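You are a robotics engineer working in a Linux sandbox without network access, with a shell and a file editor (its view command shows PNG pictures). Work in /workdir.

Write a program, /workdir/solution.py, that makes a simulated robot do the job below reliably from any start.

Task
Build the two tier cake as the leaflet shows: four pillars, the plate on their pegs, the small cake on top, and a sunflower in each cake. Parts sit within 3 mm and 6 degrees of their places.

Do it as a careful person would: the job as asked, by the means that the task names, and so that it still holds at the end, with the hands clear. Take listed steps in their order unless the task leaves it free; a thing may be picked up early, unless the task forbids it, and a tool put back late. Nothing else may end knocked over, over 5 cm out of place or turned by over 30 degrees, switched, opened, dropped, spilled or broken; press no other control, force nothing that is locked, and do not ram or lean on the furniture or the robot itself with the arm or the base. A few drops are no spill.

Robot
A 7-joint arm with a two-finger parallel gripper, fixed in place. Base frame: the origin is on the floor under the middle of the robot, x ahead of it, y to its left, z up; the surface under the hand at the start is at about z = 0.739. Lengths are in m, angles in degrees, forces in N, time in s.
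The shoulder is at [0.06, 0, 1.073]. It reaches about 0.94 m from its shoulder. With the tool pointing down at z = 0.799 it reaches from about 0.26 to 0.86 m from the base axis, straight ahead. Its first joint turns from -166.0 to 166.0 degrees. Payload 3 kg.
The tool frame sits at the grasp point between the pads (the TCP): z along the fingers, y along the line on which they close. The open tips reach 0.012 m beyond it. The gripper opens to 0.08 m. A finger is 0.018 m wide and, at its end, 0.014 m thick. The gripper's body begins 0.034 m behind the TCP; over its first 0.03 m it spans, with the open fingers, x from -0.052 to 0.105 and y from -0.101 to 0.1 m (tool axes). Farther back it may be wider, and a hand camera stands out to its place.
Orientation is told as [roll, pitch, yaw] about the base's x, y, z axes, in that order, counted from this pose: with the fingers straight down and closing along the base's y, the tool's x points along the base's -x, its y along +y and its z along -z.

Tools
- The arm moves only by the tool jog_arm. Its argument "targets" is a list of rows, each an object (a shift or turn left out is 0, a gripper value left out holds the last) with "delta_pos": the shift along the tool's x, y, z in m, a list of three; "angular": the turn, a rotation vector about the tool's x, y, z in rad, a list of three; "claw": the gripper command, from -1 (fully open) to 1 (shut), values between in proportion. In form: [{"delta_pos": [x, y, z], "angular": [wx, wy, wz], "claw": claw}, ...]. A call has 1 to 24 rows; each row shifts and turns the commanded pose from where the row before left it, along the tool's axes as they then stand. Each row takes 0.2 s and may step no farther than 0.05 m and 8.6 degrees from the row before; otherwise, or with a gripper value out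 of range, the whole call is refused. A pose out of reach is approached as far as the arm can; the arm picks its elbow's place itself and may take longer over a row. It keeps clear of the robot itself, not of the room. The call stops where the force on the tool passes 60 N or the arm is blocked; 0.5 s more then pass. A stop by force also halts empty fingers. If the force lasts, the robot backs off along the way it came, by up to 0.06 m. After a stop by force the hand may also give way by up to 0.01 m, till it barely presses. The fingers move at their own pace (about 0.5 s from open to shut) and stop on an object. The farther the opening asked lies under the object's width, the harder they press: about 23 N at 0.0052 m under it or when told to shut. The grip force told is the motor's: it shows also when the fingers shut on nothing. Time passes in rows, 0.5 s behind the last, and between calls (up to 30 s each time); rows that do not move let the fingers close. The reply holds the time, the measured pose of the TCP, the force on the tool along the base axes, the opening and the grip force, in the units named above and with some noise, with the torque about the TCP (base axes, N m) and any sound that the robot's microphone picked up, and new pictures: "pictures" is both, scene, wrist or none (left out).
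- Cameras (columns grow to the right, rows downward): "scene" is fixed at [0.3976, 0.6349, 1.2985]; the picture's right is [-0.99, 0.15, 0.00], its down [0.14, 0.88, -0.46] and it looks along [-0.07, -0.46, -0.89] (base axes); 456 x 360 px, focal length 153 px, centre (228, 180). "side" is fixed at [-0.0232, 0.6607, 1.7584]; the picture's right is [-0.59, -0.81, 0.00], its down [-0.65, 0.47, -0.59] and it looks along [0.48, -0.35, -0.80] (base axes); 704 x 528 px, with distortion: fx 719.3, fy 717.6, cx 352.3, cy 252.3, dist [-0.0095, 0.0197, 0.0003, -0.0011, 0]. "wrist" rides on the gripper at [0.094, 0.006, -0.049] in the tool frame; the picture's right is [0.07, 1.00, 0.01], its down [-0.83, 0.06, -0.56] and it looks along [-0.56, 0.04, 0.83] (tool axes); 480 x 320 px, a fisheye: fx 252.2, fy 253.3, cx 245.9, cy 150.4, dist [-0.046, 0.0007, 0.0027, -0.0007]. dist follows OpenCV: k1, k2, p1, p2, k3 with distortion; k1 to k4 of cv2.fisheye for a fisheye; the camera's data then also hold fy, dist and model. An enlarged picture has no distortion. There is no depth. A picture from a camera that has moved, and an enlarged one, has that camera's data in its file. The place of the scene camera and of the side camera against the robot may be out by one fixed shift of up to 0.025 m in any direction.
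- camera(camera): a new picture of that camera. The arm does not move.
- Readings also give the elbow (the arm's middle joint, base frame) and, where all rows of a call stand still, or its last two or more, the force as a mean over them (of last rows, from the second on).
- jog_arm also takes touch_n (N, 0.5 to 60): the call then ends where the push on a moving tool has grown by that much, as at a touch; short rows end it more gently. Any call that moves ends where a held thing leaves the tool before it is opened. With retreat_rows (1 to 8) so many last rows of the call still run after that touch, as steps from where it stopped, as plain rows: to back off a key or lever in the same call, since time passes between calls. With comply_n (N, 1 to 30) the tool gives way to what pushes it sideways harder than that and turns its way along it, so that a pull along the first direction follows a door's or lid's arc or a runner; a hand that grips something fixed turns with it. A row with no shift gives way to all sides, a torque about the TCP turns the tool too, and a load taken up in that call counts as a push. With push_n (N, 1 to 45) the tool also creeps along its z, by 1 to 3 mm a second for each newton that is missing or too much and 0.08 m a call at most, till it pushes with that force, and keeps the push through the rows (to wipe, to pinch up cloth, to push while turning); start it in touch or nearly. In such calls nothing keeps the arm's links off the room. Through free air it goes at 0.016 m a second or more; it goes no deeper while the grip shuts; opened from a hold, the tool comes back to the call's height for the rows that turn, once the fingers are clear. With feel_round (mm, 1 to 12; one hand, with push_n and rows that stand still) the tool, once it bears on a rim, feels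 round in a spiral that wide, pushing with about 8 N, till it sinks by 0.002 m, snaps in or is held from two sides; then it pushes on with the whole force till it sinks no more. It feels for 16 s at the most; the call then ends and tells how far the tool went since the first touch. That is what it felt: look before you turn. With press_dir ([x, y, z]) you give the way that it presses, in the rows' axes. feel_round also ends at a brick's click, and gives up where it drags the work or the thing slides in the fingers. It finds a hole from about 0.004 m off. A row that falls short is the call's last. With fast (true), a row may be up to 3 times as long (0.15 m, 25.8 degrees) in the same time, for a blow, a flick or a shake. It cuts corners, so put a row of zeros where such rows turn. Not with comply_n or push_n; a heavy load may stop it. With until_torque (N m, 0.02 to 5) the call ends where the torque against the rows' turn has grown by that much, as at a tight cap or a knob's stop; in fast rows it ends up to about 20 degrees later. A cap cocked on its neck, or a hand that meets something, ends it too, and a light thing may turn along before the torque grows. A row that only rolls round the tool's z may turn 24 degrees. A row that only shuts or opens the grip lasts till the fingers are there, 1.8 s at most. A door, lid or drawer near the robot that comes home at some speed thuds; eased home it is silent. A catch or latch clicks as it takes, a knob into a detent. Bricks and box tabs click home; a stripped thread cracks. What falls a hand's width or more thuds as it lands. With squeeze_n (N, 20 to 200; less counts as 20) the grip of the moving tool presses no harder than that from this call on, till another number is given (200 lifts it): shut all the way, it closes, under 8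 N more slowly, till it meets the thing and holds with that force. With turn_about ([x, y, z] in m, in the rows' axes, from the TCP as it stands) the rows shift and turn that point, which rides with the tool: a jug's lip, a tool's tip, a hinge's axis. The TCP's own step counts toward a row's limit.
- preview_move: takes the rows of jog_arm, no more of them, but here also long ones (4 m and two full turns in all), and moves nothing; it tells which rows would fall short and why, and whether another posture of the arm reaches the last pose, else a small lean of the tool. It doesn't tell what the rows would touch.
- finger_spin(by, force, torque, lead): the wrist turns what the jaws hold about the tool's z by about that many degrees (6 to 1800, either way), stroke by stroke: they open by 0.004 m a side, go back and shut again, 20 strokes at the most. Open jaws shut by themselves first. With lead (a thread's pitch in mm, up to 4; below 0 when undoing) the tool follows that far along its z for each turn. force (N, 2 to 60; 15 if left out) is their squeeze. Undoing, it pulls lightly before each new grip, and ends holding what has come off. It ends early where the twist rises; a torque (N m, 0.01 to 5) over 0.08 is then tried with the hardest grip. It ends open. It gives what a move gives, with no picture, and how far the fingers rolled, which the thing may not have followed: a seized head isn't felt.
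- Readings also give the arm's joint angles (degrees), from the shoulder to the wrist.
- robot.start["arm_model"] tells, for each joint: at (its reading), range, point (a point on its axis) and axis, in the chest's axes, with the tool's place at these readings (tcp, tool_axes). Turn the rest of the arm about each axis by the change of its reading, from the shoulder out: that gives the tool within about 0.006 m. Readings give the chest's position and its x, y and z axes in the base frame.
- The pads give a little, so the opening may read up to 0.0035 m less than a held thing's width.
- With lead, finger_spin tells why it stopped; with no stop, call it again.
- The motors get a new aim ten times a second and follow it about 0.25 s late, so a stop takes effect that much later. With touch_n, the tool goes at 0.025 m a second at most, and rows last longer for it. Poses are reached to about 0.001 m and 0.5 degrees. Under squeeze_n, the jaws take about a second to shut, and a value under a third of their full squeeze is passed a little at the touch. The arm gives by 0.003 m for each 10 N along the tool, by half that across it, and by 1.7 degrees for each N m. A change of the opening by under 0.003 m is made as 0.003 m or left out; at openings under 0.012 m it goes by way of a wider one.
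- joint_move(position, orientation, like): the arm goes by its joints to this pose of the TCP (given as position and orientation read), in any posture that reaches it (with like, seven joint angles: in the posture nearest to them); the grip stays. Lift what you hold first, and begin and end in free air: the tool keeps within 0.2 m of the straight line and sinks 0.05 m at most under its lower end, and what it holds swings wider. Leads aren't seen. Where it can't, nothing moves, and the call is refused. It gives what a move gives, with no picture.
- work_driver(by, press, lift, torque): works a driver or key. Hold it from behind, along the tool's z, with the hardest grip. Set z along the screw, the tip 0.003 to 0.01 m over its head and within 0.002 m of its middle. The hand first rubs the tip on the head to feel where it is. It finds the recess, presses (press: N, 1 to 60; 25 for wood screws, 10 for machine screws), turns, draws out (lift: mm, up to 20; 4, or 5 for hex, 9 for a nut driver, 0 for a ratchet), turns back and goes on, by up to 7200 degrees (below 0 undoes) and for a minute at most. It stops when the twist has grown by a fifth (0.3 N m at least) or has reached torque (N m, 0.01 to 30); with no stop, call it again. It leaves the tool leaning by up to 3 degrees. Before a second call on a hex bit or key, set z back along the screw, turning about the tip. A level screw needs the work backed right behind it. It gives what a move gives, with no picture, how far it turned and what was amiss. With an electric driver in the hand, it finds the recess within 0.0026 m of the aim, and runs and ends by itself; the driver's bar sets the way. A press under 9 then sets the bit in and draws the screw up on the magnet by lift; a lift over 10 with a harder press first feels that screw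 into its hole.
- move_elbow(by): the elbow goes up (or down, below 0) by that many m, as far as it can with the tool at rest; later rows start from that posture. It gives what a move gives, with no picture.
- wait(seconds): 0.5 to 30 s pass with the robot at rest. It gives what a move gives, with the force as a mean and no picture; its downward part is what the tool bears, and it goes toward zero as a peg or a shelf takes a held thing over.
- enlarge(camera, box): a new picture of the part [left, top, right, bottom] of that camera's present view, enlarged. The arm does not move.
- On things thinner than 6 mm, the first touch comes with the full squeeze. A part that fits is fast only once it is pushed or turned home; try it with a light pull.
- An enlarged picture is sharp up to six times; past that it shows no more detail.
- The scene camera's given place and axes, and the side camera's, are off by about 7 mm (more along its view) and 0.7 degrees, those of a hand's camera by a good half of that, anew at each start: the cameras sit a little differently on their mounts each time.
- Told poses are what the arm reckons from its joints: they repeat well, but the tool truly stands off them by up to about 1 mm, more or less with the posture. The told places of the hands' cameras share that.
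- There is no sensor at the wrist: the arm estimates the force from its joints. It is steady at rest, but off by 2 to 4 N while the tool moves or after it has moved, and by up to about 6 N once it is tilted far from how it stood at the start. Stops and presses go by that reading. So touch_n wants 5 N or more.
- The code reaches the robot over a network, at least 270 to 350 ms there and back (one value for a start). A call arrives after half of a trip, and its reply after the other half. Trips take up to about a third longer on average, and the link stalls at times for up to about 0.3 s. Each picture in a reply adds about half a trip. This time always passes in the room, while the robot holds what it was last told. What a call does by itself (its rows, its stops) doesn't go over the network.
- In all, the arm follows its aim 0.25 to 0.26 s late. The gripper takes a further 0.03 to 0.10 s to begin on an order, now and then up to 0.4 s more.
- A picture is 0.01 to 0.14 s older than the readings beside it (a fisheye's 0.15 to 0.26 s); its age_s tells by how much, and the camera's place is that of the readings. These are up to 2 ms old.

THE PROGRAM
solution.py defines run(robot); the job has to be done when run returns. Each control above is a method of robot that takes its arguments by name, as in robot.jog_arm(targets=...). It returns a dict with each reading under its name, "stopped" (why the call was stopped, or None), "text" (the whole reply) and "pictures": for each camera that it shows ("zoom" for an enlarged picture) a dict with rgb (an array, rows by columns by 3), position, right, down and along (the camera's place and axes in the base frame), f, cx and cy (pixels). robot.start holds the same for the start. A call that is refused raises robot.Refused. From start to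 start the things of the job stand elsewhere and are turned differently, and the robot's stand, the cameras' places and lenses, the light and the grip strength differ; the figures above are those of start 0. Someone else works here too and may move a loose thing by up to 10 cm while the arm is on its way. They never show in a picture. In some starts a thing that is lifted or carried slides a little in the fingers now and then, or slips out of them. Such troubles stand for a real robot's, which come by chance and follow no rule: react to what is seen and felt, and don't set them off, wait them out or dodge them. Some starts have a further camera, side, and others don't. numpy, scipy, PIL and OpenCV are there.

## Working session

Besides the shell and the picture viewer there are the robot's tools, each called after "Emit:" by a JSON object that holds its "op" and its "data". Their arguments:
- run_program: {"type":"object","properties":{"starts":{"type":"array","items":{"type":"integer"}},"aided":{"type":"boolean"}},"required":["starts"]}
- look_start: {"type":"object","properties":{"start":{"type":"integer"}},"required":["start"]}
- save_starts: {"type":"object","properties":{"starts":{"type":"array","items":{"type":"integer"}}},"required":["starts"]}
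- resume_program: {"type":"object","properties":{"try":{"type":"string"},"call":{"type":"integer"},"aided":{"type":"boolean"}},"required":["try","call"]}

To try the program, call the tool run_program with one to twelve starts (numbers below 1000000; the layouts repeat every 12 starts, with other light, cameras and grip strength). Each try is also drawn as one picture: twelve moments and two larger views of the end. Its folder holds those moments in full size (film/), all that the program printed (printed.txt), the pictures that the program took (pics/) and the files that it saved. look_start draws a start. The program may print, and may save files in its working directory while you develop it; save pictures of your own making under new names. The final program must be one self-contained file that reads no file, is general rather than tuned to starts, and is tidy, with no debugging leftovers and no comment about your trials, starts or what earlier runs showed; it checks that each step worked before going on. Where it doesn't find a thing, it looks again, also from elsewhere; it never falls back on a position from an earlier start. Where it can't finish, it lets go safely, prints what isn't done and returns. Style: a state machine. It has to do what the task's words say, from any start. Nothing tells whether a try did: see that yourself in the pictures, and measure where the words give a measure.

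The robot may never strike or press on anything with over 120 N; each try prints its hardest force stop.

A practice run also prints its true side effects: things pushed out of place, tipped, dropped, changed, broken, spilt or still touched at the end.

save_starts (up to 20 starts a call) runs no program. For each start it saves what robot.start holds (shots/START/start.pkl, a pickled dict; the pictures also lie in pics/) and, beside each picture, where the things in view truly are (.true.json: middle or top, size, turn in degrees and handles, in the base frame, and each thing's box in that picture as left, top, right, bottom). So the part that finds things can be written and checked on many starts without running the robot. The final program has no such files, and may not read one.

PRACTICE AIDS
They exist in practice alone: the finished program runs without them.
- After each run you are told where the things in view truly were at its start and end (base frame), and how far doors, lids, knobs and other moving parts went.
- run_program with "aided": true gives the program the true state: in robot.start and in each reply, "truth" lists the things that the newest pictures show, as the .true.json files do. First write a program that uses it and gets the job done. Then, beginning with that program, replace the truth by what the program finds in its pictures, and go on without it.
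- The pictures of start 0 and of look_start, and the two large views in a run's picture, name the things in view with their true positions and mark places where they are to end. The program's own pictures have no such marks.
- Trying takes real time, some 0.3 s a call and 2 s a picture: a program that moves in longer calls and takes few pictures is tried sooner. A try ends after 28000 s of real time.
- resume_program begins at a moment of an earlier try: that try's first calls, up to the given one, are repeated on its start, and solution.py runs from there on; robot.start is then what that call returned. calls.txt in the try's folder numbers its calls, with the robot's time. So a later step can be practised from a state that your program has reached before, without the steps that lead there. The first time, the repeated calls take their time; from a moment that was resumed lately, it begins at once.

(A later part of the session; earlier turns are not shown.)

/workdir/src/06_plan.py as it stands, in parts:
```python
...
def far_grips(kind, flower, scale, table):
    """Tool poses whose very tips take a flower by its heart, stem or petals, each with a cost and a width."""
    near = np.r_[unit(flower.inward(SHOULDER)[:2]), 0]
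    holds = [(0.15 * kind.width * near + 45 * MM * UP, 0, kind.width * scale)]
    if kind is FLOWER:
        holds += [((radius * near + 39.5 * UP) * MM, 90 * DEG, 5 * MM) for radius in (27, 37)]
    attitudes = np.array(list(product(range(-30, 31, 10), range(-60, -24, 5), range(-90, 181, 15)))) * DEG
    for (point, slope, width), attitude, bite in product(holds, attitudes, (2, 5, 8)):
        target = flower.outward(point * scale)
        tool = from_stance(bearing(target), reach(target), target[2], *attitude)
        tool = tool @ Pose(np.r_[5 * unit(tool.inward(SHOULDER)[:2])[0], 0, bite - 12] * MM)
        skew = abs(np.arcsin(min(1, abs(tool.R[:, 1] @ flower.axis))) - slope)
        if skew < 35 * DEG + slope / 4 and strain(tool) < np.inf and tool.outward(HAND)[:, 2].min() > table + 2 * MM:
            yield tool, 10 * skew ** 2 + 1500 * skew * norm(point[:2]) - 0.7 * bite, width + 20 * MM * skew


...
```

```bash
cd /workdir && cp /tmp/06_keep.py src/06_plan.py && sed -i 's|if skew < 35 \* DEG + slope / 4 and strain|if skew < 35 * DEG and strain|' src/06_plan.py && sed -n 95,130p src/06_plan.py && cat src/*.py > solution.py && python -c "import solution" && awk 'length>116{print FILENAME": "FNR}' solution.py; python /tmp/unused.py; wc -l solution.py; sed -n 1,80p solution.py
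```

```text
        if kind in (PILLAR, OVERTURNED):
            grasp = (kind.tips * scale + 12 * MM) * UP
        else:
            corner = np.array([9 * np.sign(-lean), 0, 12]) * MM
            along = corner * (min(1, abs(lean) / (40 * DEG)), 0, 1)
            grasp = (-(attitude @ along)[0], side * kind.aside * scale, kind.tips * scale - (attitude @ corner)[2])
        for heading in headings:
            tool = part @ Pose(R=yaw(heading)) @ Pose(grasp, attitude)
            tool = tool.shifted(max(0, table + 1 * MM - tool.outward(fingers)[:, 2].min()) * UP)
            if tool.outward(HAND)[:, 2].min() > table - 3 * MM:
                yield tool, 3 * lean ** 2 + max(lean, -3 * lean)


def far_grips(kind, flower, scale, table):
    """Tool poses whose very tips take a flower by its heart, stem or petals, each with a cost and a width."""
    near = np.r_[unit(flower.inward(SHOULDER)[:2]), 0]
    holds = [(0.15 * kind.width * near + 45 * MM * UP, 0, kind.width * scale)]
    if kind is FLOWER:
        holds.append(((37 * near + 39.5 * UP) * MM, 90 * DEG, 5 * MM))
    attitudes = np.array(list(product(range(-30, 31, 10), range(-60, -24, 5), range(-90, 181, 15)))) * DEG
    for (point, slope, width), attitude, bite in product(holds, attitudes, (2, 5, 8)):
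        target = flower.outward(point * scale)
        tool = from_stance(bearing(target), reach(target), target[2], *attitude)
        tool = tool @ Pose(np.r_[5 * unit(tool.inward(SHOULDER)[:2])[0], 0, bite - 12] * MM)
        skew = abs(np.arcsin(min(1, abs(tool.R[:, 1] @ flower.axis))) - slope)
        if skew < 35 * DEG and strain(tool) < np.inf and tool.outward(HAND)[:, 2].min() > table + 2 * MM:
            yield tool, 10 * skew ** 2 - 0.7 * bite, width


def laying_down(held, scale):
    """The lowest tool pose, from a point on the table, that lays an overturned flower on its side."""
    tipped = swing(UP, FINGERS_DOWN @ held.axis)
    tool = Pose(R=rotation(105 * DEG * unit(tipped) - tipped) @ FINGERS_DOWN)
    flower = OVERTURNED.hull(tool @ held, scale)
    lowest = np.vstack([flower, tool.outward(HAND)])[:, 2].min()
    return tool.shifted(-np.r_[flower.mean(0)[:2] / 2, lowest - 2 * MM])
1566 solution.py
"""Builds the two tier cake: sunflower, four pillars, plate, small cake, sunflower.

Everything is measured with the wrist camera. A sweep over the table finds the things roughly by
their colours; their outlines, fitted in enlarged pictures, then give their poses on the table, in
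the hand and on the cake. The state machine at the end of the file (class Job) takes each part
through FIND, PICK, CARRY, INSERT, RELEASE and VERIFY, and goes back wherever a check fails.
"""
from contextlib import suppress
from dataclasses import dataclass, replace
from functools import reduce
from itertools import product

import cv2
import numpy as np
from scipy import ndimage
from scipy.spatial.transform import Rotation

# ------------------------------------------------------------------------------------- geometry

MM = 0.001
DEG = np.pi / 180
X, Y, UP = np.eye(3)
FINGERS_DOWN = np.diag([-1.0, 1.0, -1.0])
SHOULDER = np.array([0.06, 0.0, 1.073])
UPPER_ARM, FOREARM = 0.327, 0.393


class Trouble(Exception):
    """A step did not go as it should."""


class OutOfReach(Trouble):
    """The arm cannot take any of the poses that would serve."""


def rotation(vector):
    return Rotation.from_rotvec(vector).as_matrix()


def rotation_vector(matrix):
    return Rotation.from_matrix(matrix).as_rotvec()


def yaw(angle):
    c, s = np.cos(angle), np.sin(angle)
    return np.array([[c, -s, 0.0], [s, c, 0.0], [0.0, 0.0, 1.0]])


def norm(vectors):
    return np.linalg.norm(vectors, axis=-1)


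def unit(vectors):
    return vectors / (norm(vectors)[..., None] + 1e-12)


def swing(a, b):
    """The shortest turn from direction a to direction b, as a rotation vector."""
    normal = np.cross(a, b)
    return unit(normal) * np.arctan2(norm(normal), a @ b)


def wrap(angle, period=2 * np.pi):
    return (angle + period / 2) % period - period / 2


def bearing(point):
    return np.arctan2(point[1], point[0] - SHOULDER[0])


def reach(point):
    return norm((point - SHOULDER)[:2])


def polar(angle, radius, z):
    return np.array([SHOULDER[0] + radius * np.cos(angle), radius * np.sin(angle), z])


def circle(count, start=0.0):
    angles = start + np.arange(count) * 2 * np.pi / count
```

```bash
cd /workdir && cat src/07_job.py
```

```text
# -------------------------------------------------------------------------------- state machine

class Job:
    """Each state is a method that returns the next state; a Trouble leads to RECOVER."""
    TRIES = 8          # troubles allowed for one step
    GOOD = 0.5         # the least quality of a fit that is believed
    HOVER = 0.075      # how far over its seat a part is brought
    CLEAR = 0.31       # at this height over the table the hand passes over everything

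    def __init__(self, robot):
        self.robot = robot
        self.arm = Arm(robot)
        self.eye = Eye(robot, self.arm)
        self.table, self.scale = 0.739, 1.0
        self.cake = None      # the top of the large cake's tube, with x toward a socket
        self.chart = None
        self.spots = {}       # kind -> rough poses of the loose parts
        self.built = {}       # step -> the part's pose on the large cake
        self.kind = FLOWER    # the kind of the part to be picked
        self.part = None      # its pose
        self.held = None      # the pose of the held part in the tool frame
        self.shape = ()       # the held part's outlines
        self.turn = 0.0       # how far round its seat the held part goes down
        self.lost = None      # where the part was when it left the hand
        self.shunned = []     # the grips of this step that should not be tried again
        self.troubles = self.nudges = 0

    def run(self):
        state = self.unhook
        while state:
            try:
                state = state()
            except (Trouble, self.robot.Refused) as trouble:
                print(f"{state.__name__}: {trouble}")
                self.troubles += 1
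                if self.troubles > self.TRIES or not self.step:
                    state = self.finish
                elif isinstance(trouble, OutOfReach) and state == self.pick and self.step.kind is FLOWER:
                    state = self.draw_near
                else:
                    state = self.recover

    @property
    def step(self):
        return next((step for step in STEPS if step not in self.built), None)

    @property
    def onward(self):
        return self.turn_over if self.kind is OVERTURNED else self.carry

    # ----- states

    def unhook(self):
        """UNHOOK: an arm that stands behind the robot's own mast comes round over its shoulder."""
        if bearing(self.arm.pose.p) > 90 * DEG and not self.arm.can_follow(self.path(from_stance(1, 0.45, 1.12))):
            for angle, radius, z in ((178, 0.42, 1.2), (178, 0.1, 1.33), (60, 0.1, 1.33), (60, 0.38, 1.2)):
                self.travel(from_stance(angle * DEG, radius, z))
        return self.survey

    def survey(self):
        """SURVEY: looks round until the large cake shows."""
        views, start = [], min(bearing(np.array(self.robot.start["position"])), 52 * DEG)
        for turn in (0, 28, 56, -28, 84, -56, 112, -84):
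            self.travel(from_stance(min(start + turn * DEG, 108 * DEG), 0.38, self.table + 0.38))
            views.append(self.eye.look())
            self.chart = Chart(views, self.table, self.scale)
            for spot in self.chart.large_cakes() if len(views) > 2 else ():
                if self.find_large_cake(spot):
                    return self.calibrate
        raise Trouble("the large cake is not in sight")

    def calibrate(self):
        """CALIBRATE: views the sockets from many sides, for the cake's pose and the camera's own."""
        views = []
        for twist, roll, pitch, aside, height in (
                (0, 0, 0, 0.12, 0.17), (-75, 0, 0, 0, 0.11), (0, 24, 0, 0, 0.12), (0, 0, 0, -0.11, 0.15),
                (0, 0, 24, 0, 0.13), (0, -24, 0, 0, 0.12), (90, 0, 0, 0, 0.1), (170, 0, 0, 0, 0.11),
                (80, 0, 0, 0.1, 0.2)):
            attitude = yaw(bearing(self.cake.p) + twist * DEG) @ rotation(np.array([roll, pitch, 0]) * DEG)
            self.travel(Pose(self.cake.p + attitude @ (0.02, aside, height), attitude @ FINGERS_DOWN))
            views.append(self.eye.look(self.cake.outward(0.08 * circle(12)), 0.005))
            found, self.scale, self.eye.mount = calibrate(views, self.cake, self.scale, self.eye.mount)
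            self.cake = found.pose
            if agreement([trace for trace in found.traces if trace.view is views[-1]]) < self.GOOD:
                raise Trouble("the views of the large cake do not agree")
        outward = bearing(self.cake.p)
        self.cake = Pose(self.cake.p, yaw(outward + wrap(self.cake.heading - outward, np.pi / 2)))
        self.table = self.cake.p[2] - LARGE_CAKE_HEIGHT * self.scale
        return self.sweep

    def sweep(self):
        """SWEEP: charts the table along two arcs; along other ones after each trouble."""
        turns = bearing(self.cake.p) + np.linspace(-55, 55, 6 + self.troubles % 3) * DEG
        turns = (turns - max(0, turns.max() - 108 * DEG))[::self.sides(self.cake.p)[1]]
        inner = (0.38, 0.35, 0.32, 0.42)[self.troubles % 4]
        views = []
        for radius, turn in (*product([inner], turns), *product([inner + 0.2], turns[::-1])):
            self.travel(from_stance(turn, radius, self.table + 0.38))
            views.append(self.eye.look())
        self.chart = Chart(views, self.table, self.scale)
        if self.troubles and not any(map(self.find_large_cake, self.chart.large_cakes() + [self.cake.p])):
            print("the top of the large cake does not show as it should")
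        for kind, points in zip((FLOWER, PILLAR, PLATE, SMALL_CAKE), self.chart.loose_parts(self.cake.p)):
            wanted = sum(step.kind is kind for step in STEPS if step not in self.built)
            self.spots[kind] = [Pose(point - kind.middle * self.scale * UP)
                                for point in sorted(points[:wanted], key=reach) + points[wanted:]]
        if self.lost:
            spots = self.spots[self.step.kind] + [self.seat()]
            spots.sort(key=lambda spot: norm((spot.p - self.lost.p)[:2]))
            self.spots[self.step.kind] = spots + [self.part]
        return self.find

    def find(self):
        """FIND: looks at the likely spots, one by one, until the next part shows at one."""
        spots = self.spots[self.step.kind]
        filled = [step for step in self.built if step.kind is self.step.kind]
        while spots:
            if self.inspect(spots.pop(0)) and not any(self.sits(step, self.part, 10 * MM) for step in filled):
                self.turn = self.part.heading - self.cake.heading
                round_post = self.step is CAKE_STEP and norm(self.part.p - self.seat().p) < 14 * MM
                return self.verify if round_post or self.sits(self.step, self.part, 2 * MM) else self.pick
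        raise Trouble(f"no {self.step.kind.name} is in sight")

    def pick(self):
        """PICK: looks once more from just above the part, grips it and lifts it clear."""
        kind, arm = self.kind, self.arm
        grip = self.choose_grip()
        arm.set_gap(self.opening)
        self.travel(self.before(grip))
        view = self.eye.look(kind.hull(self.part, self.scale), 0.008)
        found = fit_part(kind, self.scale, self.part, [view], [1.5, 1.5, 0.03, 0.3, 0.3, 1], 6,
                         kind.pivot(self.part, self.scale))
        if found.quality < 0.8 * self.GOOD or norm(found.pose.p - self.part.p) > 5 * MM:
            raise Trouble(f"the {kind.name} is no longer where it was")
        grip, self.part = found.pose @ self.part.inverse() @ grip, found.pose
        if arm.slide(grip, 0.015, touch_n=9):
            self.shunned.append(grip)
            raise Trouble(f"the hand met something on its way to the {kind.name}")
        arm.settle(grip, within=0.7 * MM)
        arm.close_on(kind.width * self.scale - kind.pinch, kind.force)
        if kind is SMALL_CAKE:   # it keeps a dent there
            self.shunned.append(grip)
        if not arm.holds():
            raise Trouble(f"the fingers did not meet the {kind.name}")
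        self.held, self.shape = arm.pose.inverse() @ self.part, kind.close_shape(self.part, self.scale, view)
        self.expect(arm.slide(arm.pose.shifted(0.05 * UP), 0.03))
        return self.onward

    def draw_near(self):
        """DRAW NEAR: the finger tips drag a flower that lies too far off toward the large cake."""
        terrain, arm = self.terrain(), self.arm
        options = list(far_grips(self.kind, self.part, self.scale, self.table))
        grip = self.best_pose([(self.awkwardness(tool, terrain) + cost, tool) for tool, cost, _ in options])
        width = next(width for tool, _, width in options if tool is grip)
        arm.set_gap(width + 16 * MM)
        self.travel(self.before(grip))
        self.expect(arm.slide(grip, 0.015, touch_n=9))
        arm.settle(grip, within=0.7 * MM)
        arm.set_gap(max(width - 4 * MM, 2 * MM))
        arm.slide(grip.shifted(0.08 * unit((self.cake.p - grip.p) * (1, 1, 0)) + 3 * MM * UP), 0.02, touch_n=12)
        self.spots[FLOWER].insert(0, self.part.shifted(arm.pose.p - grip.p))
        arm.set_gap(width + 16 * MM)
        self.expect(arm.slide(self.before(arm.pose), 0.04))
        return self.find

    def turn_over(self):
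        """TURN OVER: chooses where to lay an overturned flower on its side, so that its heart is free."""
        terrain, laid = self.terrain(), laying_down(self.held, self.scale)
        tools = [Pose(clearing, yaw(angle * DEG)) @ laid
                 for clearing in self.chart.clearings for angle in range(0, 360, 15)]
        options = [(self.awkwardness(tool, terrain) + 2 * norm(tool.p - self.part.p), tool) for tool in tools]
        self.part = self.best_pose(options) @ self.held
        return self.set_down

    def carry(self):
        """CARRY: brings the part over its seat, and sees that the cake is still there."""
        self.check_grip()
        self.turn = self.choose_turn()
        self.check_cake(self.seated(self.HOVER))
        self.travel(self.seated(self.HOVER))
        self.check_grip()
        return self.insert

    def insert(self):
        """INSERT: lowers the part slowly into its seat; where it meets a rim, tries close beside."""
        arm, depth, short = self.arm, self.step.depth * self.scale, -self.kind.press * self.scale
        self.expect(arm.slide(self.seated(depth + 12 * MM), 0.04))
        self.check_grip()
        for beside in (np.zeros(3), *(1.8 * MM * circle(6))):
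            mouth = self.seated(depth + 2 * MM).shifted(beside)
            if not arm.slide(mouth, 0.01, touch_n=9):
                arm.settle(mouth, self.held.p)
                arm.slide(self.seated(short).shifted(beside), 0.005, touch_n=7)
            with suppress(Trouble):   # its seat may hide it from where the camera is now
                self.check_grip()
            left = (arm.pose @ self.held).p[2] - self.seat().p[2] - max(short, 0)
            if left < 0.55 * depth:
                return self.release
        raise Trouble(f"the {self.kind.name} does not go home")

    def release(self):
        """RELEASE: opens and draws the hand back."""
        self.let_go()
        return self.verify

    def verify(self):
        """VERIFY: measures the part in its seat, and where the cake now stands."""
        step, views = self.step, self.top_views()
        # The soft ring shows less exactly than it sits once it lies flat round its post.
        freedom, within = (0.3, 4 * MM) if step is CAKE_STEP else (4, 2.8 * MM)
        found = fit_part(step.kind, self.scale, self.seat(), views, [2, 2, freedom, freedom, freedom, 3], 8)
        self.part, seen = found.pose, found.quality > self.GOOD
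        if step is CAKE_STEP and seen and self.nudges < 2 and not self.sits(step, self.part, 1.9 * MM):
            return self.nudge
        self.cake = self.locate_cake([self.cake], views, 8) or self.cake
        if not (seen and self.sits(step, self.part, within)):
            raise Trouble(f"the {step.kind.name} does not sit in its place")
        self.built[step] = Pose(step.seat * self.scale, yaw(found.pose.heading - self.cake.heading))
        self.troubles, self.lost, self.shunned = 0, None, []
        print(f"done: {step.name}")
        return self.find if self.step else self.finish

    def nudge(self):
        """NUDGE: shut fingers push the small cake, which has play round its post, to the middle."""
        self.nudges += 1
        terrain, off = self.terrain(), self.part.p - self.seat().p
        side = Pose(self.seat().p, yaw(np.arctan2(off[1], off[0])))
        flank = np.array([60 * self.scale + 9, 0, 24]) * MM
        tools = [side @ Pose(flank, yaw(half) @ FINGERS_DOWN) for half in (0, np.pi)]
        tool = self.best_pose([(self.awkwardness(tool, terrain), tool) for tool in tools])
        beside = tool.shifted(10 * MM * side.R @ X)
        self.arm.set_gap(self.arm.JAW_STEP)
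        self.travel(beside.shifted(0.09 * UP))
        if not self.arm.slide(beside, 0.025, touch_n=9):
            self.arm.slide(tool, 0.005, touch_n=7)
        self.expect(self.arm.follow([beside] + line(beside, beside.shifted(0.09 * UP), 0.01)))
        return self.verify

    def recover(self):
        """RECOVER: backs off; tries once more with a part that is still held, or takes stock anew."""
        if self.held and self.arm.holds():
            self.arm.slide(self.arm.pose.shifted(0.04 * UP), 0.02)
            return self.onward if self.troubles % 2 else self.set_down
        self.let_go()
        if self.spots:
            return self.sweep
        self.cake, self.scale, self.eye.mount = None, 1.0, Pose()
        return self.survey

    def set_down(self):
        """SET DOWN: puts the held part where it was picked, or where it is to be turned over."""
        grip = self.part @ self.held.inverse()
        self.travel(grip.shifted(0.06 * UP))
        self.arm.slide(grip, 0.008, touch_n=7)
        if norm(self.arm.pose.p - grip.p) > 0.025:
            self.shunned.append(grip)
            raise Trouble(f"there is no room to set the {self.kind.name} down")
        self.let_go()
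        return self.sweep

    def finish(self):
        """FINISH: takes the empty hand away, and tells what is left undone."""
        with suppress(Trouble, self.robot.Refused):
            if self.held and self.arm.holds():
                self.set_down()
        with suppress(Trouble, self.robot.Refused):
            if self.step:
                self.let_go()
            self.travel(from_stance(bearing(self.arm.pose.p), 0.36, self.table + 0.42))
        undone = [step.name for step in STEPS if step not in self.built]
        print("not done: " + ", ".join(undone) if undone else "the cake is built")

    # ----- seeing

    def landmarks(self):
        """The outlines that show on top of what is built so far, the middle one first."""
        shapes = {step: placed(step.kind.shape, Pose(step.seat, pose.R)) for step, pose in self.built.items()}
        if PLATE_STEP in shapes:
            return shapes[PLATE_STEP][:1] if CAKE_STEP in shapes else shapes[PLATE_STEP]
        return sum((shapes.get(step) or placed(SOCKET if step.kind is PILLAR else TUBE, Pose(step.seat * (1, 1, 0)))
                    for step in LOWER_STEPS), ())

    def locate_cake(self, guesses, views, within, rise=0.03):
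        """The pose of the large cake by its landmarks, or None; rise is how unsure its height is."""
        for view in views if CAKE_STEP in self.built else ():
            view.screen(SMALL_CAKE.hull(guesses[0] @ self.built[CAKE_STEP], self.scale))
        found = fit(self.landmarks(), self.scale, guesses, views, [20, 20, rise, 0.03, 0.03, 5], within)
        return Pose(found.pose.p, yaw(found.pose.heading)) if found.quality > self.GOOD else None

    def find_large_cake(self, spot):
        """Looks down on the large cake at a rough spot; tells whether its pose was found."""
        top = np.r_[spot[:2], self.table + LARGE_CAKE_HEIGHT * self.scale]
        self.travel(from_stance(bearing(top), reach(top) + 0.04, self.table + self.CLEAR))
        view = self.eye.look(top + 0.12 * circle(12))
        top = fit(self.landmarks()[:1], self.scale, [Pose(top)], [view], [50, 50] + [0.03] * 4, 45).pose.p
        heading, shares = (self.cake.heading, [0]) if self.cake else (0, [-0.08, -0.04, 0, 0.04, 0.08])
        guesses = [Pose(top + share * (top - view.pose.p), yaw(heading + angle * DEG))
                   for share in shares for angle in range(-45, 45, 3)]
        found = self.locate_cake(guesses, [view], 3, 0.03 if self.cake else 20)
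        self.cake = found or self.cake
        return found is not None

    def top_views(self):
        """Two views of all that stands on the large cake, from either side."""
        top = np.r_[self.cake.p[:2], self.seat().p[2] + self.kind.height * self.scale]
        points = np.vstack([self.kind.hull(self.seat(), self.scale), self.cake.outward(0.08 * circle(12))])
        views = []
        for side in self.sides(top):
            self.travel(from_stance(bearing(top) + side * 0.06 / reach(top), reach(top), top[2] + 0.12))
            views.append(self.eye.look(points, 0.008))
        return views

    def sides(self, point):
        """Left and right of a point, the nearer side first."""
        return (-1, 1) if bearing(self.arm.pose.p) < bearing(point) else (1, -1)

    def inspect(self, spot):
        """Tells whether the next part lies at a rough pose, and notes how; in doubt it looks another way."""
        kind, fits = self.step.kind, []
        middle = kind.pivot(spot, self.scale)
        around = norm(kind.hull(spot, self.scale) - middle.p).max()
        height = max(self.table + self.CLEAR, middle.p[2] + 0.18)
        aslant = np.clip(reach(middle.p) - 0.08, 0.36, 0.7), 0, 0
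        overhead = np.clip(reach(middle.p) - 0.04, 0.5, 0.84), -25 * DEG, 170 * DEG
        for radius, lean, twist in (overhead, aslant) if self.troubles % 2 else (aslant, overhead):
            views = []
            for side in self.sides(middle.p):
                angle = min(bearing(middle.p), 110 * DEG - 0.12 / radius) + side * 0.12 / radius
                self.travel(from_stance(angle, radius, height, 0, lean, twist))
                views.append(self.eye.look(middle.p[None], around + 0.025))
            fits.append(fit_loose(kind, self.scale, middle, views))
            self.kind, found = max(fits, key=lambda one: one[1].quality)
            if found.quality > (0.8 if kind is FLOWER else 0.6):
                break
            if found.quality > 0.33:
                middle = self.kind.pivot(found.pose, self.scale)
        self.part = found.pose
        return found.quality > self.GOOD

    def check_grip(self):
        """Sees that the part is still held, and measures how it sits in the fingers."""
        kind, arm = self.kind, self.arm
        view = self.eye.look(kind.hull(arm.pose @ self.held, self.scale), 0.006)
        for shape in (self.shape, kind.shape):   # a seat hides some of the details
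            found = fit_held(kind, shape, self.scale, self.held, view, arm.gap + arm.PAD_GIVE * arm.squeeze)
            if found.quality > 0.8 * self.GOOD and arm.holds():
                self.held = view.tool.inverse() @ found.pose
                return
        raise Trouble(f"the {kind.name} is not in the hand as it was")

    def check_cake(self, near):
        """Looks past the held part at the cake, from a tool pose as near the given one as will do."""
        points = self.cake.outward(np.vstack([solid.hull() for solid in self.landmarks()]) * self.scale)
        held = self.kind.hull(self.held, self.scale)
        free = np.zeros(self.eye.lens.size[::-1], np.uint8)
        free[5:230, 20:-20] = 1
        cv2.fillConvexPoly(free, cv2.convexHull(self.eye.pixels(Pose(), held).astype(np.int32)), 0)

        def merit(shift):
            tool = near.shifted(shift)
            if not 0.33 < reach(tool.p) < reach(near.p) + 0.05 or strain(tool) > strain(near) + 0.5:
                return -np.inf
            pixels = self.eye.pixels(tool, points).astype(int).clip(0, self.eye.lens.size - 1)
            return min(free[pixels[:, 1], pixels[:, 0]].mean(), 0.55) - norm(shift)

        self.travel(near.shifted(max(lattice((-0.2, -0.2, 0), (0.2, 0.2, 0.15), 0.051), key=merit)))
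        view = self.eye.look(points, 0.005)
        view.screen(view.tool.outward(held))
        found = self.locate_cake([self.cake], [view], 8)
        if found is None:
            raise Trouble("the large cake is no longer where it was")
        if norm(found.p - self.cake.p) > 2 * MM:   # less is within the error of one slanted view
            self.cake = found

    # ----- planning and moving

    @property
    def opening(self):
        return self.kind.width * self.scale + self.kind.slack

    def seat(self, turn=None):
        return self.cake @ Pose(self.step.seat * self.scale, yaw(self.turn if turn is None else turn))

    def sits(self, step, pose, within):
        return norm(self.cake.inward(pose.p) - step.seat * self.scale) < within and pose.tilt < 5.5 * DEG

    def seated(self, above=0.0):
        """The tool pose that holds the part so far above its seat."""
        return (self.seat() @ self.held.inverse()).shifted(above * UP)

    @staticmethod
    def before(tool):
        """Where the hand stands before it reaches in, and after it has let go."""
        return tool @ Pose(0.07 * unit((UP - tool.axis) @ tool.R * (1, 0, 1)))

    def terrain(self):
        hulls = [kind.hull(spot, self.scale) for kind, spots in self.spots.items() for spot in spots
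                 if norm((spot.p - self.cake.p)[:2]) > 0.16]
        if self.cake:
            hulls += [self.cake.outward(LARGE_CAKE_BODY.hull() * self.scale)]
            hulls += [step.kind.hull(self.cake @ pose, self.scale) for step, pose in self.built.items()]
        return Terrain(self.chart, hulls)

    def awkwardness(self, tool, terrain):
        unlike = [norm(tool.outward(HAND) - grip.outward(HAND)).max() for grip in self.shunned]
        return strain(tool) + terrain.crowding(tool, self.opening) + 4 * ramp(np.array(unlike), 0.1, 0).sum()

    def turns(self, held, terrain):
        """The ways round in which a part held so can be seated, as (cost, turn), the best first."""
        return sorted((self.awkwardness(self.seat(turn) @ held.inverse(), terrain), turn)
                      for turn in np.linspace(0, 2 * np.pi, self.kind.turns, endpoint=False))

    def best_pose(self, options):
        """Of (cost, tool pose), the cheapest pose that the arm can get to."""
        for cost, tool in sorted(options, key=lambda option: option[0]):
            if cost < np.inf and self.arm.can_follow(self.path(self.before(tool)) + [tool]):
                return tool
        raise OutOfReach(f"the arm does not reach far enough for the {self.kind.name}")

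    def choose_grip(self):
        """The grip that is easiest to take, and to put the part down with."""
        terrain = self.terrain()
        options = [(self.awkwardness(tool, terrain) + cost, tool)
                   for tool, cost in grips(self.kind, self.part, self.scale, self.table)]
        if self.kind is OVERTURNED:
            return self.best_pose([(cost + 500 * laying_down(tool.inverse() @ self.part, self.scale).p[2], tool)
                                   for cost, tool in options])
        return self.best_pose([(cost + 0.5 * self.turns(tool.inverse() @ self.part, terrain)[0][0], tool)
                               for cost, tool in sorted(options, key=lambda option: option[0])[:16]])

    def choose_turn(self):
        for cost, turn in self.turns(self.held, self.terrain()):
            tool = self.seat(turn) @ self.held.inverse()
            if cost < np.inf and self.arm.can_follow(self.path(tool.shifted(self.HOVER * UP)) + [tool]):
                return turn
        raise Trouble(f"the {self.kind.name} cannot be seated as it is held")

    def path(self, goal):
        """The lowest route to the goal on which the hand and its load keep clear."""
        start, stride = self.arm.pose, 0.022 if self.held else 0.045
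        if self.chart is None:
            return route(start, goal, goal.p[2], stride)
        points = [HAND, *finger_hulls(self.arm.gap)]
        points = np.vstack(points + ([self.kind.hull(self.held, self.scale)] if self.held else []))
        terrain = self.terrain()
        ends = [(end.p, terrain.room(end.outward(points)) - 2 * MM) for end in (start, goal)]

        def clear(pose):
            wanted = min(0.025, *(room + 0.5 * max(0, norm((pose.p - p)[:2]) - 0.02) for p, room in ends))
            return terrain.room(pose.outward(points)) > wanted

        for height in (0, *np.arange(max(start.p[2], goal.p[2]), self.table + 0.42, 0.025)):
            path = route(start, goal, height, stride)
            if all(clear(pose) for a, b in zip(path, path[1:]) for pose in line(a, b, 0.02)):
                break
        return path

    def travel(self, goal):
        off = self.arm.pose.inverse() @ goal
        if norm(off.p) > 4 * MM or norm(rotation_vector(off.R)) > 1.5 * DEG:
            self.expect(self.arm.follow(self.path(goal)))
            self.arm.raise_elbow()

    def let_go(self):
        """Opens the fingers and draws them back."""
        if self.held:
            self.lost, self.held = self.arm.pose @ self.held, None
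        self.arm.set_gap(max(self.opening, self.arm.gap))
        if self.arm.pose.p[2] < self.table + self.CLEAR:
            self.expect(self.arm.slide(self.before(self.arm.pose), 0.04))

    @staticmethod
    def expect(stopped):
        if stopped:
            raise Trouble(f"the arm was stopped: {stopped}")


def run(robot):
    Job(robot).run()
```

```bash
cd /workdir && python - <<'E'
p='src/01_base.py'
s=open(p).read()
s=s.replace("""through FIND, PICK, CARRY, INSERT, RELEASE and VERIFY, and goes back wherever a check fails.
""","""through FIND, PICK, CARRY, INSERT, RELEASE and VERIFY, and goes back through RECOVER wherever a
check fails. DRAW NEAR, TURN OVER and NUDGE deal with parts that lie badly.
""")
open(p,'w').write(s)
E
cat src/*.py > solution.py && python -c "import solution" && cp solution.py dev/final_078.py && rm -rf dev/src_078 && cp -r src dev/src_078 && grep -nE "truth|open\(|imwrite|debug|pickle" solution.py; head -9 solution.py
```

```text
"""Builds the two tier cake: sunflower, four pillars, plate, small cake, sunflower.

Everything is measured with the wrist camera. A sweep over the table finds the things roughly by
their colours; their outlines, fitted in enlarged pictures, then give their poses on the table, in
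the hand and on the cake. The state machine at the end of the file (class Job) takes each part
through FIND, PICK, CARRY, INSERT, RELEASE and VERIFY, and goes back through RECOVER wherever a
check fails. DRAW NEAR, TURN OVER and NUDGE deal with parts that lie badly.
"""
from contextlib import suppress
```

Emit:
{"op": "run_program", "data": {"starts": [172,173,174,175,176,177,178,179,180,181,182,183]}}

```text
start 172: the program ran to its end; ended at 754 s after 454 calls; force stops 0; side effects: none; picture: runs/078_start172/film.png
truly, at the start (base frame, m): large lemon ring cake middle [0.343, 0.462, 0.779], turned -9.0 degrees; white cake pillar middle [0.063, 0.554, 0.786], turned -100.0 degrees; white cake pillar middle [0.102, 0.587, 0.786], turned -93.0 degrees; white cake pillar middle [0.142, 0.62, 0.786], turned -42.0 degrees; white cake pillar middle [0.181, 0.653, 0.786], turned 56.0 degrees; sunflower pick middle [-0.078, 0.668, 0.757], turned 119.0 degrees; white separator plate middle [0.629, 0.292, 0.75], turned -54.0 degrees; red velvet top tier middle [0.505, 0.143, 0.788], turned -24.0 degrees; sunflower pick middle [0.096, 0.822, 0.757], turned 95.0 degrees
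truly, at the end (base frame, m): large lemon ring cake middle [0.343, 0.462, 0.779], turned -9.0 degrees; white cake pillar middle [0.393, 0.497, 0.842], turned -140.0 degrees; white cake pillar middle [0.307, 0.511, 0.842], turned -118.0 degrees; white cake pillar middle [0.379, 0.411, 0.842], turned -37.0 degrees; white cake pillar middle [0.293, 0.426, 0.842], turned 47.0 degrees; sunflower pick middle [0.343, 0.462, 0.818], turned 89.0 degrees; white separator plate middle [0.344, 0.461, 0.901], turned -10.0 degrees; red velvet top tier middle [0.342, 0.461, 0.917], turned 20.0 degrees; sunflower pick middle [0.343, 0.461, 0.937], turned -78.0 degrees
done: sunflower in the large cake
done: far pillar
done: left pillar
done: right pillar
done: near pillar
done: plate on the pillars
done: small cake on the plate
done: sunflower in the small cake
the cake is built

start 173: the program ran to its end; ended at 1014 s after 561 calls; force stops 0; side effects: none; picture: runs/078_start173/film.png
truly, at the start (base frame, m): large lemon ring cake middle [0.56, 0.161, 0.785], turned -82.0 degrees; white cake pillar middle [0.422, 0.411, 0.792], turned -175.0 degrees; white cake pillar middle [0.47, 0.39, 0.792], turned 141.0 degrees; white cake pillar middle [0.518, 0.369, 0.792], turned -17.0 degrees; white cake pillar middle [0.566, 0.348, 0.792], turned 94.0 degrees; sunflower pick middle [0.484, 0.63, 0.763], turned -163.0 degrees; white separator plate middle [0.608, -0.203, 0.756], turned 174.0 degrees; red velvet top tier middle [0.374, -0.219, 0.795], turned -65.0 degrees; sunflower pick middle [0.686, 0.495, 0.763], turned 14.0 degrees; pillar block middle [0.494, 0.38, 0.757], turned -114.0 degrees
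truly, at the end (base frame, m): large lemon ring cake middle [0.56, 0.161, 0.785], turned -82.0 degrees; white cake pillar middle [0.598, 0.211, 0.849], turned 162.0 degrees; white cake pillar middle [0.51, 0.199, 0.849], turned 116.0 degrees; white cake pillar middle [0.61, 0.124, 0.849], turned -52.0 degrees; white cake pillar middle [0.522, 0.111, 0.849], turned -49.0 degrees; sunflower pick middle [0.56, 0.161, 0.825], turned 158.0 degrees; white separator plate middle [0.56, 0.162, 0.91], turned -172.0 degrees; red velvet top tier middle [0.561, 0.161, 0.926], turned -14.0 degrees; sunflower pick middle [0.56, 0.162, 0.947], turned 9.0 degrees
insert: the arm was stopped: stopped in row 4: the held thing left the tool; the commanded pose is now the measured one
the top of the large cake does not show as it should
done: sunflower in the large cake
done: far pillar
done: left pillar
done: right pillar
done: near pillar
done: plate on the pillars
done: small cake on the plate
done: sunflower in the small cake
the cake is built

start 174: the program ran to its end; ended at 769 s after 452 calls; force stops 0; side effects: none; picture: runs/078_start174/film.png
truly, at the start (base frame, m): large lemon ring cake middle [0.436, 0.236, 0.782], turned -172.0 degrees; white cake pillar middle [0.415, 0.485, 0.789], turned -175.0 degrees; white cake pillar middle [0.467, 0.491, 0.789], turned 3.0 degrees; white cake pillar middle [0.519, 0.497, 0.789], turned 46.0 degrees; white cake pillar middle [0.571, 0.502, 0.789], turned 15.0 degrees; sunflower pick middle [0.4, 0.672, 0.76], turned 160.0 degrees; white separator plate middle [0.549, -0.029, 0.753], turned 33.0 degrees; red velvet top tier middle [0.396, -0.114, 0.792], turned 161.0 degrees; sunflower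 pick middle [0.596, 0.669, 0.754], turned -124.0 degrees; round riser middle [0.382, -0.126, 0.749], turned -103.0 degrees
truly, at the end (base frame, m): large lemon ring cake middle [0.436, 0.236, 0.782], turned -172.0 degrees; white cake pillar middle [0.474, 0.286, 0.846], turned 163.0 degrees; white cake pillar middle [0.386, 0.274, 0.846], turned -4.0 degrees; white cake pillar middle [0.487, 0.198, 0.846], turned 24.0 degrees; white cake pillar middle [0.399, 0.186, 0.846], turned -7.0 degrees; sunflower pick middle [0.436, 0.236, 0.822], turned 139.0 degrees; white separator plate middle [0.437, 0.236, 0.907], turned 98.0 degrees; red velvet top tier middle [0.436, 0.236, 0.923], turned -149.0 degrees; sunflower pick middle [0.437, 0.236, 0.944], turned 87.0 degrees
done: sunflower in the large cake
done: far pillar
done: left pillar
done: right pillar
done: near pillar
done: plate on the pillars
done: small cake on the plate
done: sunflower in the small cake
the cake is built

start 175: the program ran to its end; ended at 776 s after 450 calls; force stops 0; side effects: none; picture: runs/078_start175/film.png
truly, at the start (base frame, m): large lemon ring cake middle [0.566, -0.35, 0.788], turned -128.0 degrees; white cake pillar middle [0.647, -0.092, 0.795], turned -64.0 degrees; white cake pillar middle [0.686, -0.131, 0.795], turned 144.0 degrees; white cake pillar middle [0.725, -0.169, 0.795], turned 120.0 degrees; white cake pillar middle [0.764, -0.208, 0.795], turned 52.0 degrees; sunflower pick middle [0.812, 0.024, 0.765], turned 152.0 degrees; white separator plate middle [0.369, -0.57, 0.758], turned -139.0 degrees; red velvet top tier middle [0.23, -0.453, 0.796], turned -80.0 degrees; sunflower pick middle [0.942, -0.121, 0.765],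 turned 17.0 degrees; pillar block middle [0.705, -0.15, 0.758], turned -135.0 degrees
truly, at the end (base frame, m): large lemon ring cake middle [0.566, -0.348, 0.788], turned -129.0 degrees; white cake pillar middle [0.631, -0.341, 0.855], turned -72.0 degrees; white cake pillar middle [0.558, -0.282, 0.855], turned 120.0 degrees; white cake pillar middle [0.573, -0.414, 0.855], turned 96.0 degrees; white cake pillar middle [0.5, -0.355, 0.855], turned 36.0 degrees; sunflower pick middle [0.566, -0.348, 0.83], turned 107.0 degrees; white separator plate middle [0.565, -0.348, 0.919], turned -129.0 degrees; red velvet top tier middle [0.566, -0.347, 0.936], turned -40.0 degrees; sunflower pick middle [0.565, -0.347, 0.958], turned 172.0 degrees
done: sunflower in the large cake
done: far pillar
done: left pillar
done: right pillar
done: near pillar
done: plate on the pillars
done: small cake on the plate
done: sunflower in the small cake
the cake is built

start 176: the program ran to its end; ended at 762 s after 450 calls; force stops 0; side effects: none; picture: runs/078_start176/film.png
truly, at the start (base frame, m): large lemon ring cake middle [0.514, 0.272, 0.792], turned -135.0 degrees; white cake pillar middle [0.294, 0.403, 0.799], turned -131.0 degrees; white cake pillar middle [0.333, 0.436, 0.799], turned 141.0 degrees; white cake pillar middle [0.373, 0.469, 0.799], turned 125.0 degrees; white cake pillar middle [0.412, 0.502, 0.799], turned 166.0 degrees; sunflower pick middle [0.171, 0.545, 0.775], turned 42.0 degrees; white separator plate middle [0.792, 0.125, 0.764], turned -57.0 degrees; red velvet top tier middle [0.598, 0.046, 0.802], turned 180.0 degrees; sunflower pick middle [0.494, 0.665, 0.771], turned -103.0 degrees
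truly, at the end (base frame, m): large lemon ring cake middle [0.514, 0.272, 0.792], turned -135.0 degrees; white cake pillar middle [0.576, 0.271, 0.855], turned -162.0 degrees; white cake pillar middle [0.514, 0.333, 0.855], turned 111.0 degrees; white cake pillar middle [0.514, 0.21, 0.855], turned 95.0 degrees; white cake pillar middle [0.452, 0.272, 0.855], turned 150.0 degrees; sunflower pick middle [0.514, 0.272, 0.832], turned -12.0 degrees; white separator plate middle [0.515, 0.271, 0.915], turned -45.0 degrees; red velvet top tier middle [0.514, 0.272, 0.931], turned -179.0 degrees; sunflower pick middle [0.515, 0.272, 0.951], turned 108.0 degrees
done: sunflower in the large cake
done: far pillar
done: left pillar
done: right pillar
done: near pillar
done: plate on the pillars
done: small cake on the plate
done: sunflower in the small cake
the cake is built

start 177: the program ran to its end; ended at 767 s after 453 calls; force stops 0; side effects: none; picture: runs/078_start177/film.png
truly, at the start (base frame, m): large lemon ring cake middle [0.595, 0.141, 0.784], turned -98.0 degrees; white cake pillar middle [0.393, 0.366, 0.79], turned -67.0 degrees; white cake pillar middle [0.443, 0.359, 0.79], turned -132.0 degrees; white cake pillar middle [0.494, 0.352, 0.79], turned 30.0 degrees; white cake pillar middle [0.544, 0.344, 0.79], turned -17.0 degrees; sunflower pick middle [0.376, 0.478, 0.762], turned -104.0 degrees; white separator plate middle [0.636, -0.137, 0.755], turned -81.0 degrees; red velvet top tier middle [0.447, -0.283, 0.794], turned -56.0 degrees; sunflower pick middle [0.695, 0.581, 0.762], turned -8.0 degrees; round riser middle [0.449, -0.261, 0.752], turned -48.0 degrees
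truly, at the end (base frame, m): large lemon ring cake middle [0.595, 0.14, 0.784], turned -98.0 degrees; white cake pillar middle [0.643, 0.177, 0.846], turned -89.0 degrees; white cake pillar middle [0.558, 0.189, 0.846], turned -154.0 degrees; white cake pillar middle [0.632, 0.091, 0.846], turned -7.0 degrees; white cake pillar middle [0.546, 0.103, 0.846], turned -40.0 degrees; sunflower pick middle [0.595, 0.14, 0.823], turned -139.0 degrees; white separator plate middle [0.594, 0.14, 0.906], turned -8.0 degrees; red velvet top tier middle [0.594, 0.141, 0.921], turned -1.0 degrees; sunflower pick middle [0.594, 0.14, 0.941], turned 155.0 degrees
done: sunflower in the large cake
done: far pillar
done: left pillar
done: right pillar
done: near pillar
done: plate on the pillars
done: small cake on the plate
done: sunflower in the small cake
the cake is built

start 178: the program ran to its end; ended at 808 s after 461 calls; force stops 0; side effects: none; picture: runs/078_start178/film.png
truly, at the start (base frame, m): large lemon ring cake middle [0.577, 0.217, 0.786], turned -110.0 degrees; white cake pillar middle [0.467, 0.437, 0.793], turned 42.0 degrees; white cake pillar middle [0.52, 0.439, 0.793], turned 103.0 degrees; white cake pillar middle [0.573, 0.441, 0.793], turned 85.0 degrees; white cake pillar middle [0.627, 0.443, 0.793], turned -151.0 degrees; sunflower pick middle [0.481, 0.674, 0.764], turned 177.0 degrees; white separator plate middle [0.608, -0.085, 0.757], turned 100.0 degrees; red velvet top tier middle [0.42, -0.134, 0.794], turned 103.0 degrees; sunflower pick middle [0.692, 0.633, 0.764], turned 162.0 degrees
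truly, at the end (base frame, m): large lemon ring cake middle [0.577, 0.217, 0.786], turned -110.0 degrees; white cake pillar middle [0.635, 0.244, 0.851], turned 22.0 degrees; white cake pillar middle [0.55, 0.276, 0.851], turned 84.0 degrees; white cake pillar middle [0.604, 0.159, 0.851], turned 50.0 degrees; white cake pillar middle [0.519, 0.19, 0.851], turned -178.0 degrees; sunflower pick middle [0.578, 0.218, 0.827], turned 23.0 degrees; white separator plate middle [0.577, 0.217, 0.914], turned 160.0 degrees; red velvet top tier middle [0.578, 0.217, 0.93], turned 153.0 degrees; sunflower pick middle [0.577, 0.218, 0.951], turned -39.0 degrees
done: sunflower in the large cake
done: far pillar
done: left pillar
done: right pillar
done: near pillar
done: plate on the pillars
done: small cake on the plate
done: sunflower in the small cake
the cake is built

start 179: the program ran to its end; ended at 778 s after 453 calls; force stops 0; side effects: none; picture: runs/078_start179/film.png
truly, at the start (base frame, m): large lemon ring cake middle [0.525, 0.382, 0.791], turned 50.0 degrees; white cake pillar middle [0.333, 0.538, 0.798], turned -14.0 degrees; white cake pillar middle [0.372, 0.577, 0.798], turned 149.0 degrees; white cake pillar middle [0.41, 0.616, 0.798], turned 171.0 degrees; white cake pillar middle [0.448, 0.655, 0.798], turned -81.0 degrees; sunflower pick middle [0.19, 0.596, 0.773], turned 93.0 degrees; white separator plate middle [0.808, 0.196, 0.761], turned -56.0 degrees; red velvet top tier middle [0.682, 0.059, 0.799], turned -51.0 degrees; sunflower pick middle [0.363, 0.776, 0.768], turned 156.0 degrees; flower block middle [0.226, 0.589, 0.761], turned -30.0 degrees; pillar block middle [0.391, 0.597, 0.761], turned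 -44.0 degrees
truly, at the end (base frame, m): large lemon ring cake middle [0.525, 0.382, 0.791], turned 50.0 degrees; white cake pillar middle [0.59, 0.388, 0.858], turned -39.0 degrees; white cake pillar middle [0.519, 0.448, 0.858], turned 139.0 degrees; white cake pillar middle [0.53, 0.317, 0.858], turned 145.0 degrees; white cake pillar middle [0.459, 0.377, 0.858], turned -90.0 degrees; sunflower pick middle [0.525, 0.383, 0.833], turned 55.0 degrees; white separator plate middle [0.524, 0.383, 0.921], turned -40.0 degrees; red velvet top tier middle [0.525, 0.382, 0.938], turned -33.0 degrees; sunflower pick middle [0.524, 0.384, 0.959], turned -29.0 degrees
done: sunflower in the large cake
done: far pillar
done: left pillar
done: right pillar
done: near pillar
done: plate on the pillars
done: small cake on the plate
done: sunflower in the small cake
the cake is built

start 180: the program ran to its end; ended at 782 s after 460 calls; force stops 0; side effects: none; picture: runs/078_start180/film.png
truly, at the start (base frame, m): large lemon ring cake middle [0.454, 0.202, 0.789], turned -96.0 degrees; white cake pillar middle [0.306, 0.417, 0.796], turned 109.0 degrees; white cake pillar middle [0.358, 0.433, 0.796], turned -37.0 degrees; white cake pillar middle [0.41, 0.448, 0.796], turned -4.0 degrees; white cake pillar middle [0.462, 0.464, 0.796], turned 155.0 degrees; sunflower pick middle [0.585, 0.542, 0.766], turned 171.0 degrees; white separator plate middle [0.575, -0.087, 0.759], turned -82.0 degrees; red velvet top tier middle [0.386, -0.138, 0.797], turned 104.0 degrees; sunflower pick middle [0.571, 0.72, 0.766], turned -130.0 degrees; round riser middle [0.375, -0.129, 0.754], turned -88.0 degrees; pillar block middle [0.384,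 0.441, 0.759], turned -73.0 degrees; leaflet middle [0.788, -0.047, 0.864], turned -86.0 degrees
truly, at the end (base frame, m): large lemon ring cake middle [0.454, 0.202, 0.789], turned -96.0 degrees; white cake pillar middle [0.504, 0.243, 0.855], turned 72.0 degrees; white cake pillar middle [0.413, 0.253, 0.855], turned -59.0 degrees; white cake pillar middle [0.495, 0.152, 0.855], turned -25.0 degrees; white cake pillar middle [0.403, 0.161, 0.855], turned 133.0 degrees; sunflower pick middle [0.454, 0.202, 0.83], turned 127.0 degrees; white separator plate middle [0.454, 0.203, 0.919], turned -96.0 degrees; red velvet top tier middle [0.454, 0.202, 0.935], turned 138.0 degrees; sunflower pick middle [0.454, 0.202, 0.957], turned 28.0 degrees
done: sunflower in the large cake
done: far pillar
done: left pillar
done: right pillar
done: near pillar
done: plate on the pillars
done: small cake on the plate
done: sunflower in the small cake
the cake is built

start 181: the program ran to its end; ended at 862 s after 519 calls; force stops 0; side effects: none; picture: runs/078_start181/film.png
truly, at the start (base frame, m): large lemon ring cake middle [0.258, 0.486, 0.792], turned -120.0 degrees; white cake pillar middle [0.016, 0.559, 0.799], turned 161.0 degrees; white cake pillar middle [0.043, 0.603, 0.799], turned -120.0 degrees; white cake pillar middle [0.071, 0.647, 0.799], turned 130.0 degrees; white cake pillar middle [0.098, 0.691, 0.799], turned 61.0 degrees; sunflower pick middle [-0.081, 0.785, 0.771], turned 35.0 degrees; white separator plate middle [0.593, 0.377, 0.764], turned -36.0 degrees; red velvet top tier middle [0.416, 0.163, 0.801], turned 147.0 degrees; sunflower pick middle [0.218, 0.854, 0.771], turned 47.0 degrees; pillar block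 middle [0.057, 0.625, 0.764], turned -32.0 degrees; flower block middle [0.022, 0.752, 0.764], turned -30.0 degrees
truly, at the end (base frame, m): large lemon ring cake middle [0.258, 0.486, 0.792], turned -120.0 degrees; white cake pillar middle [0.242, 0.546, 0.855], turned 148.0 degrees; white cake pillar middle [0.198, 0.47, 0.855], turned -136.0 degrees; white cake pillar middle [0.317, 0.502, 0.855], turned 101.0 degrees; white cake pillar middle [0.274, 0.427, 0.855], turned 32.0 degrees; sunflower pick middle [0.259, 0.486, 0.832], turned -118.0 degrees; white separator plate middle [0.257, 0.486, 0.915], turned -30.0 degrees; red velvet top tier middle [0.258, 0.485, 0.931], turned 174.0 degrees; sunflower pick middle [0.258, 0.487, 0.951], turned -132.0 degrees
done: sunflower in the large cake
done: far pillar
done: left pillar
done: right pillar
done: near pillar
pick: the plate is no longer where it was
done: plate on the pillars
done: small cake on the plate
done: sunflower in the small cake
the cake is built

start 182: the program ran to its end; ended at 766 s after 445 calls; force stops 0; side effects: none; picture: runs/078_start182/film.png
truly, at the start (base frame, m): large lemon ring cake middle [0.326, 0.396, 0.785], turned -67.0 degrees; white cake pillar middle [0.163, 0.547, 0.792], turned 34.0 degrees; white cake pillar middle [0.21, 0.573, 0.792], turned -147.0 degrees; white cake pillar middle [0.256, 0.6, 0.792], turned -168.0 degrees; white cake pillar middle [0.303, 0.626, 0.792], turned 162.0 degrees; sunflower pick middle [-0.034, 0.696, 0.762], turned 100.0 degrees; white separator plate middle [0.664, 0.132, 0.755], turned -113.0 degrees; red velvet top tier middle [0.47, 0.007, 0.793], turned -146.0 degrees; sunflower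 pick middle [0.07, 0.779, 0.762], turned 13.0 degrees; pillar block middle [0.233, 0.587, 0.755], turned -60.0 degrees; leaflet middle [0.716, 0.464, 0.867], turned -51.0 degrees
truly, at the end (base frame, m): large lemon ring cake middle [0.326, 0.396, 0.785], turned -67.0 degrees; white cake pillar middle [0.351, 0.456, 0.85], turned 12.0 degrees; white cake pillar middle [0.267, 0.42, 0.85], turned -154.0 degrees; white cake pillar middle [0.386, 0.372, 0.85], turned 155.0 degrees; white cake pillar middle [0.302, 0.336, 0.85], turned 140.0 degrees; sunflower pick middle [0.326, 0.396, 0.825], turned 61.0 degrees; white separator plate middle [0.326, 0.396, 0.913], turned -67.0 degrees; red velvet top tier middle [0.327, 0.396, 0.929], turned -102.0 degrees; sunflower pick middle [0.326, 0.396, 0.95], turned -21.0 degrees
done: sunflower in the large cake
done: far pillar
done: left pillar
done: right pillar
done: near pillar
done: plate on the pillars
done: small cake on the plate
done: sunflower in the small cake
the cake is built

start 183: the program ran to its end; ended at 898 s after 533 calls; force stops 0; side effects: none; picture: runs/078_start183/film.png
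truly, at the start (base frame, m): large lemon ring cake middle [0.509, 0.147, 0.794], turned -76.0 degrees; white cake pillar middle [0.459, 0.395, 0.801], turned 86.0 degrees; white cake pillar middle [0.512, 0.399, 0.801], turned 40.0 degrees; white cake pillar middle [0.564, 0.404, 0.801], turned -35.0 degrees; white cake pillar middle [0.617, 0.408, 0.801], turned -79.0 degrees; sunflower pick middle [0.422, 0.501, 0.772], turned 175.0 degrees; white separator plate middle [0.621, -0.211, 0.765], turned 88.0 degrees; red velvet top tier middle [0.422, -0.186, 0.804], turned 169.0 degrees; sunflower pick middle [0.691, 0.61, 0.772], turned -104.0 degrees
truly, at the end (base frame, m): large lemon ring cake middle [0.509, 0.147, 0.794], turned -76.0 degrees; white cake pillar middle [0.542, 0.201, 0.859], turned 69.0 degrees; white cake pillar middle [0.454, 0.18, 0.859], turned 23.0 degrees; white cake pillar middle [0.563, 0.114, 0.859], turned -64.0 degrees; white cake pillar middle [0.476, 0.092, 0.859], turned -93.0 degrees; sunflower pick middle [0.508, 0.147, 0.835], turned 90.0 degrees; white separator plate middle [0.508, 0.147, 0.921], turned 104.0 degrees; red velvet top tier middle [0.509, 0.146, 0.938], turned -140.0 degrees; sunflower pick middle [0.508, 0.147, 0.958], turned 48.0 degrees
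pick: the fingers did not meet the sunflower
done: sunflower in the large cake
done: far pillar
done: left pillar
done: right pillar
done: near pillar
done: plate on the pillars
done: small cake on the plate
done: sunflower in the small cake
the cake is built
```

```bash
cd /workdir && ls runs/078_start173 && ls runs/078_start173/film | head -30 && cat tools/res.py | head -60; grep -il "leant on" runs/078_*/*.txt; for s in 173 181 183; do echo == $s; cat runs/078_start$s/printed.txt | head -20; done
```

```text
calls.txt
film
film.png
pics
printed.txt
solution.py
00_0s.png
01_37s.png
02_74s.png
03_112s.png
04_175s.png
05_247s.png
06_314s.png
07_437s.png
08_603s.png
09_746s.png
10_876s.png
11_1014s.png
import glob,sys,re
for D in sorted(glob.glob('/workdir/runs/'+sys.argv[1]+'_*'),key=lambda d:int(d.split('start')[1])):
    L=open(D+'/log.txt').read().split('\n')
    print(D.split('/')[-1],'|'.join(' '.join(l.split()).replace('PRINT ','')[:110] for l in L if ('PRINT' in l and 'PRINT done' not in l) or 'CRASH' in l))
== 173
insert: the arm was stopped: stopped in row 4: the held thing left the tool; the commanded pose is now the measured one
the top of the large cake does not show as it should
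done: sunflower in the large cake
done: far pillar
done: left pillar
done: right pillar
done: near pillar
done: plate on the pillars
done: small cake on the plate
done: sunflower in the small cake
the cake is built
== 181
done: sunflower in the large cake
done: far pillar
done: left pillar
done: right pillar
done: near pillar
pick: the plate is no longer where it was
done: plate on the pillars
done: small cake on the plate
done: sunflower in the small cake
the cake is built
== 183
pick: the fingers did not meet the sunflower
done: sunflower in the large cake
done: far pillar
done: left pillar
done: right pillar
done: near pillar
done: plate on the pillars
done: small cake on the plate
done: sunflower in the small cake
the cake is built
```

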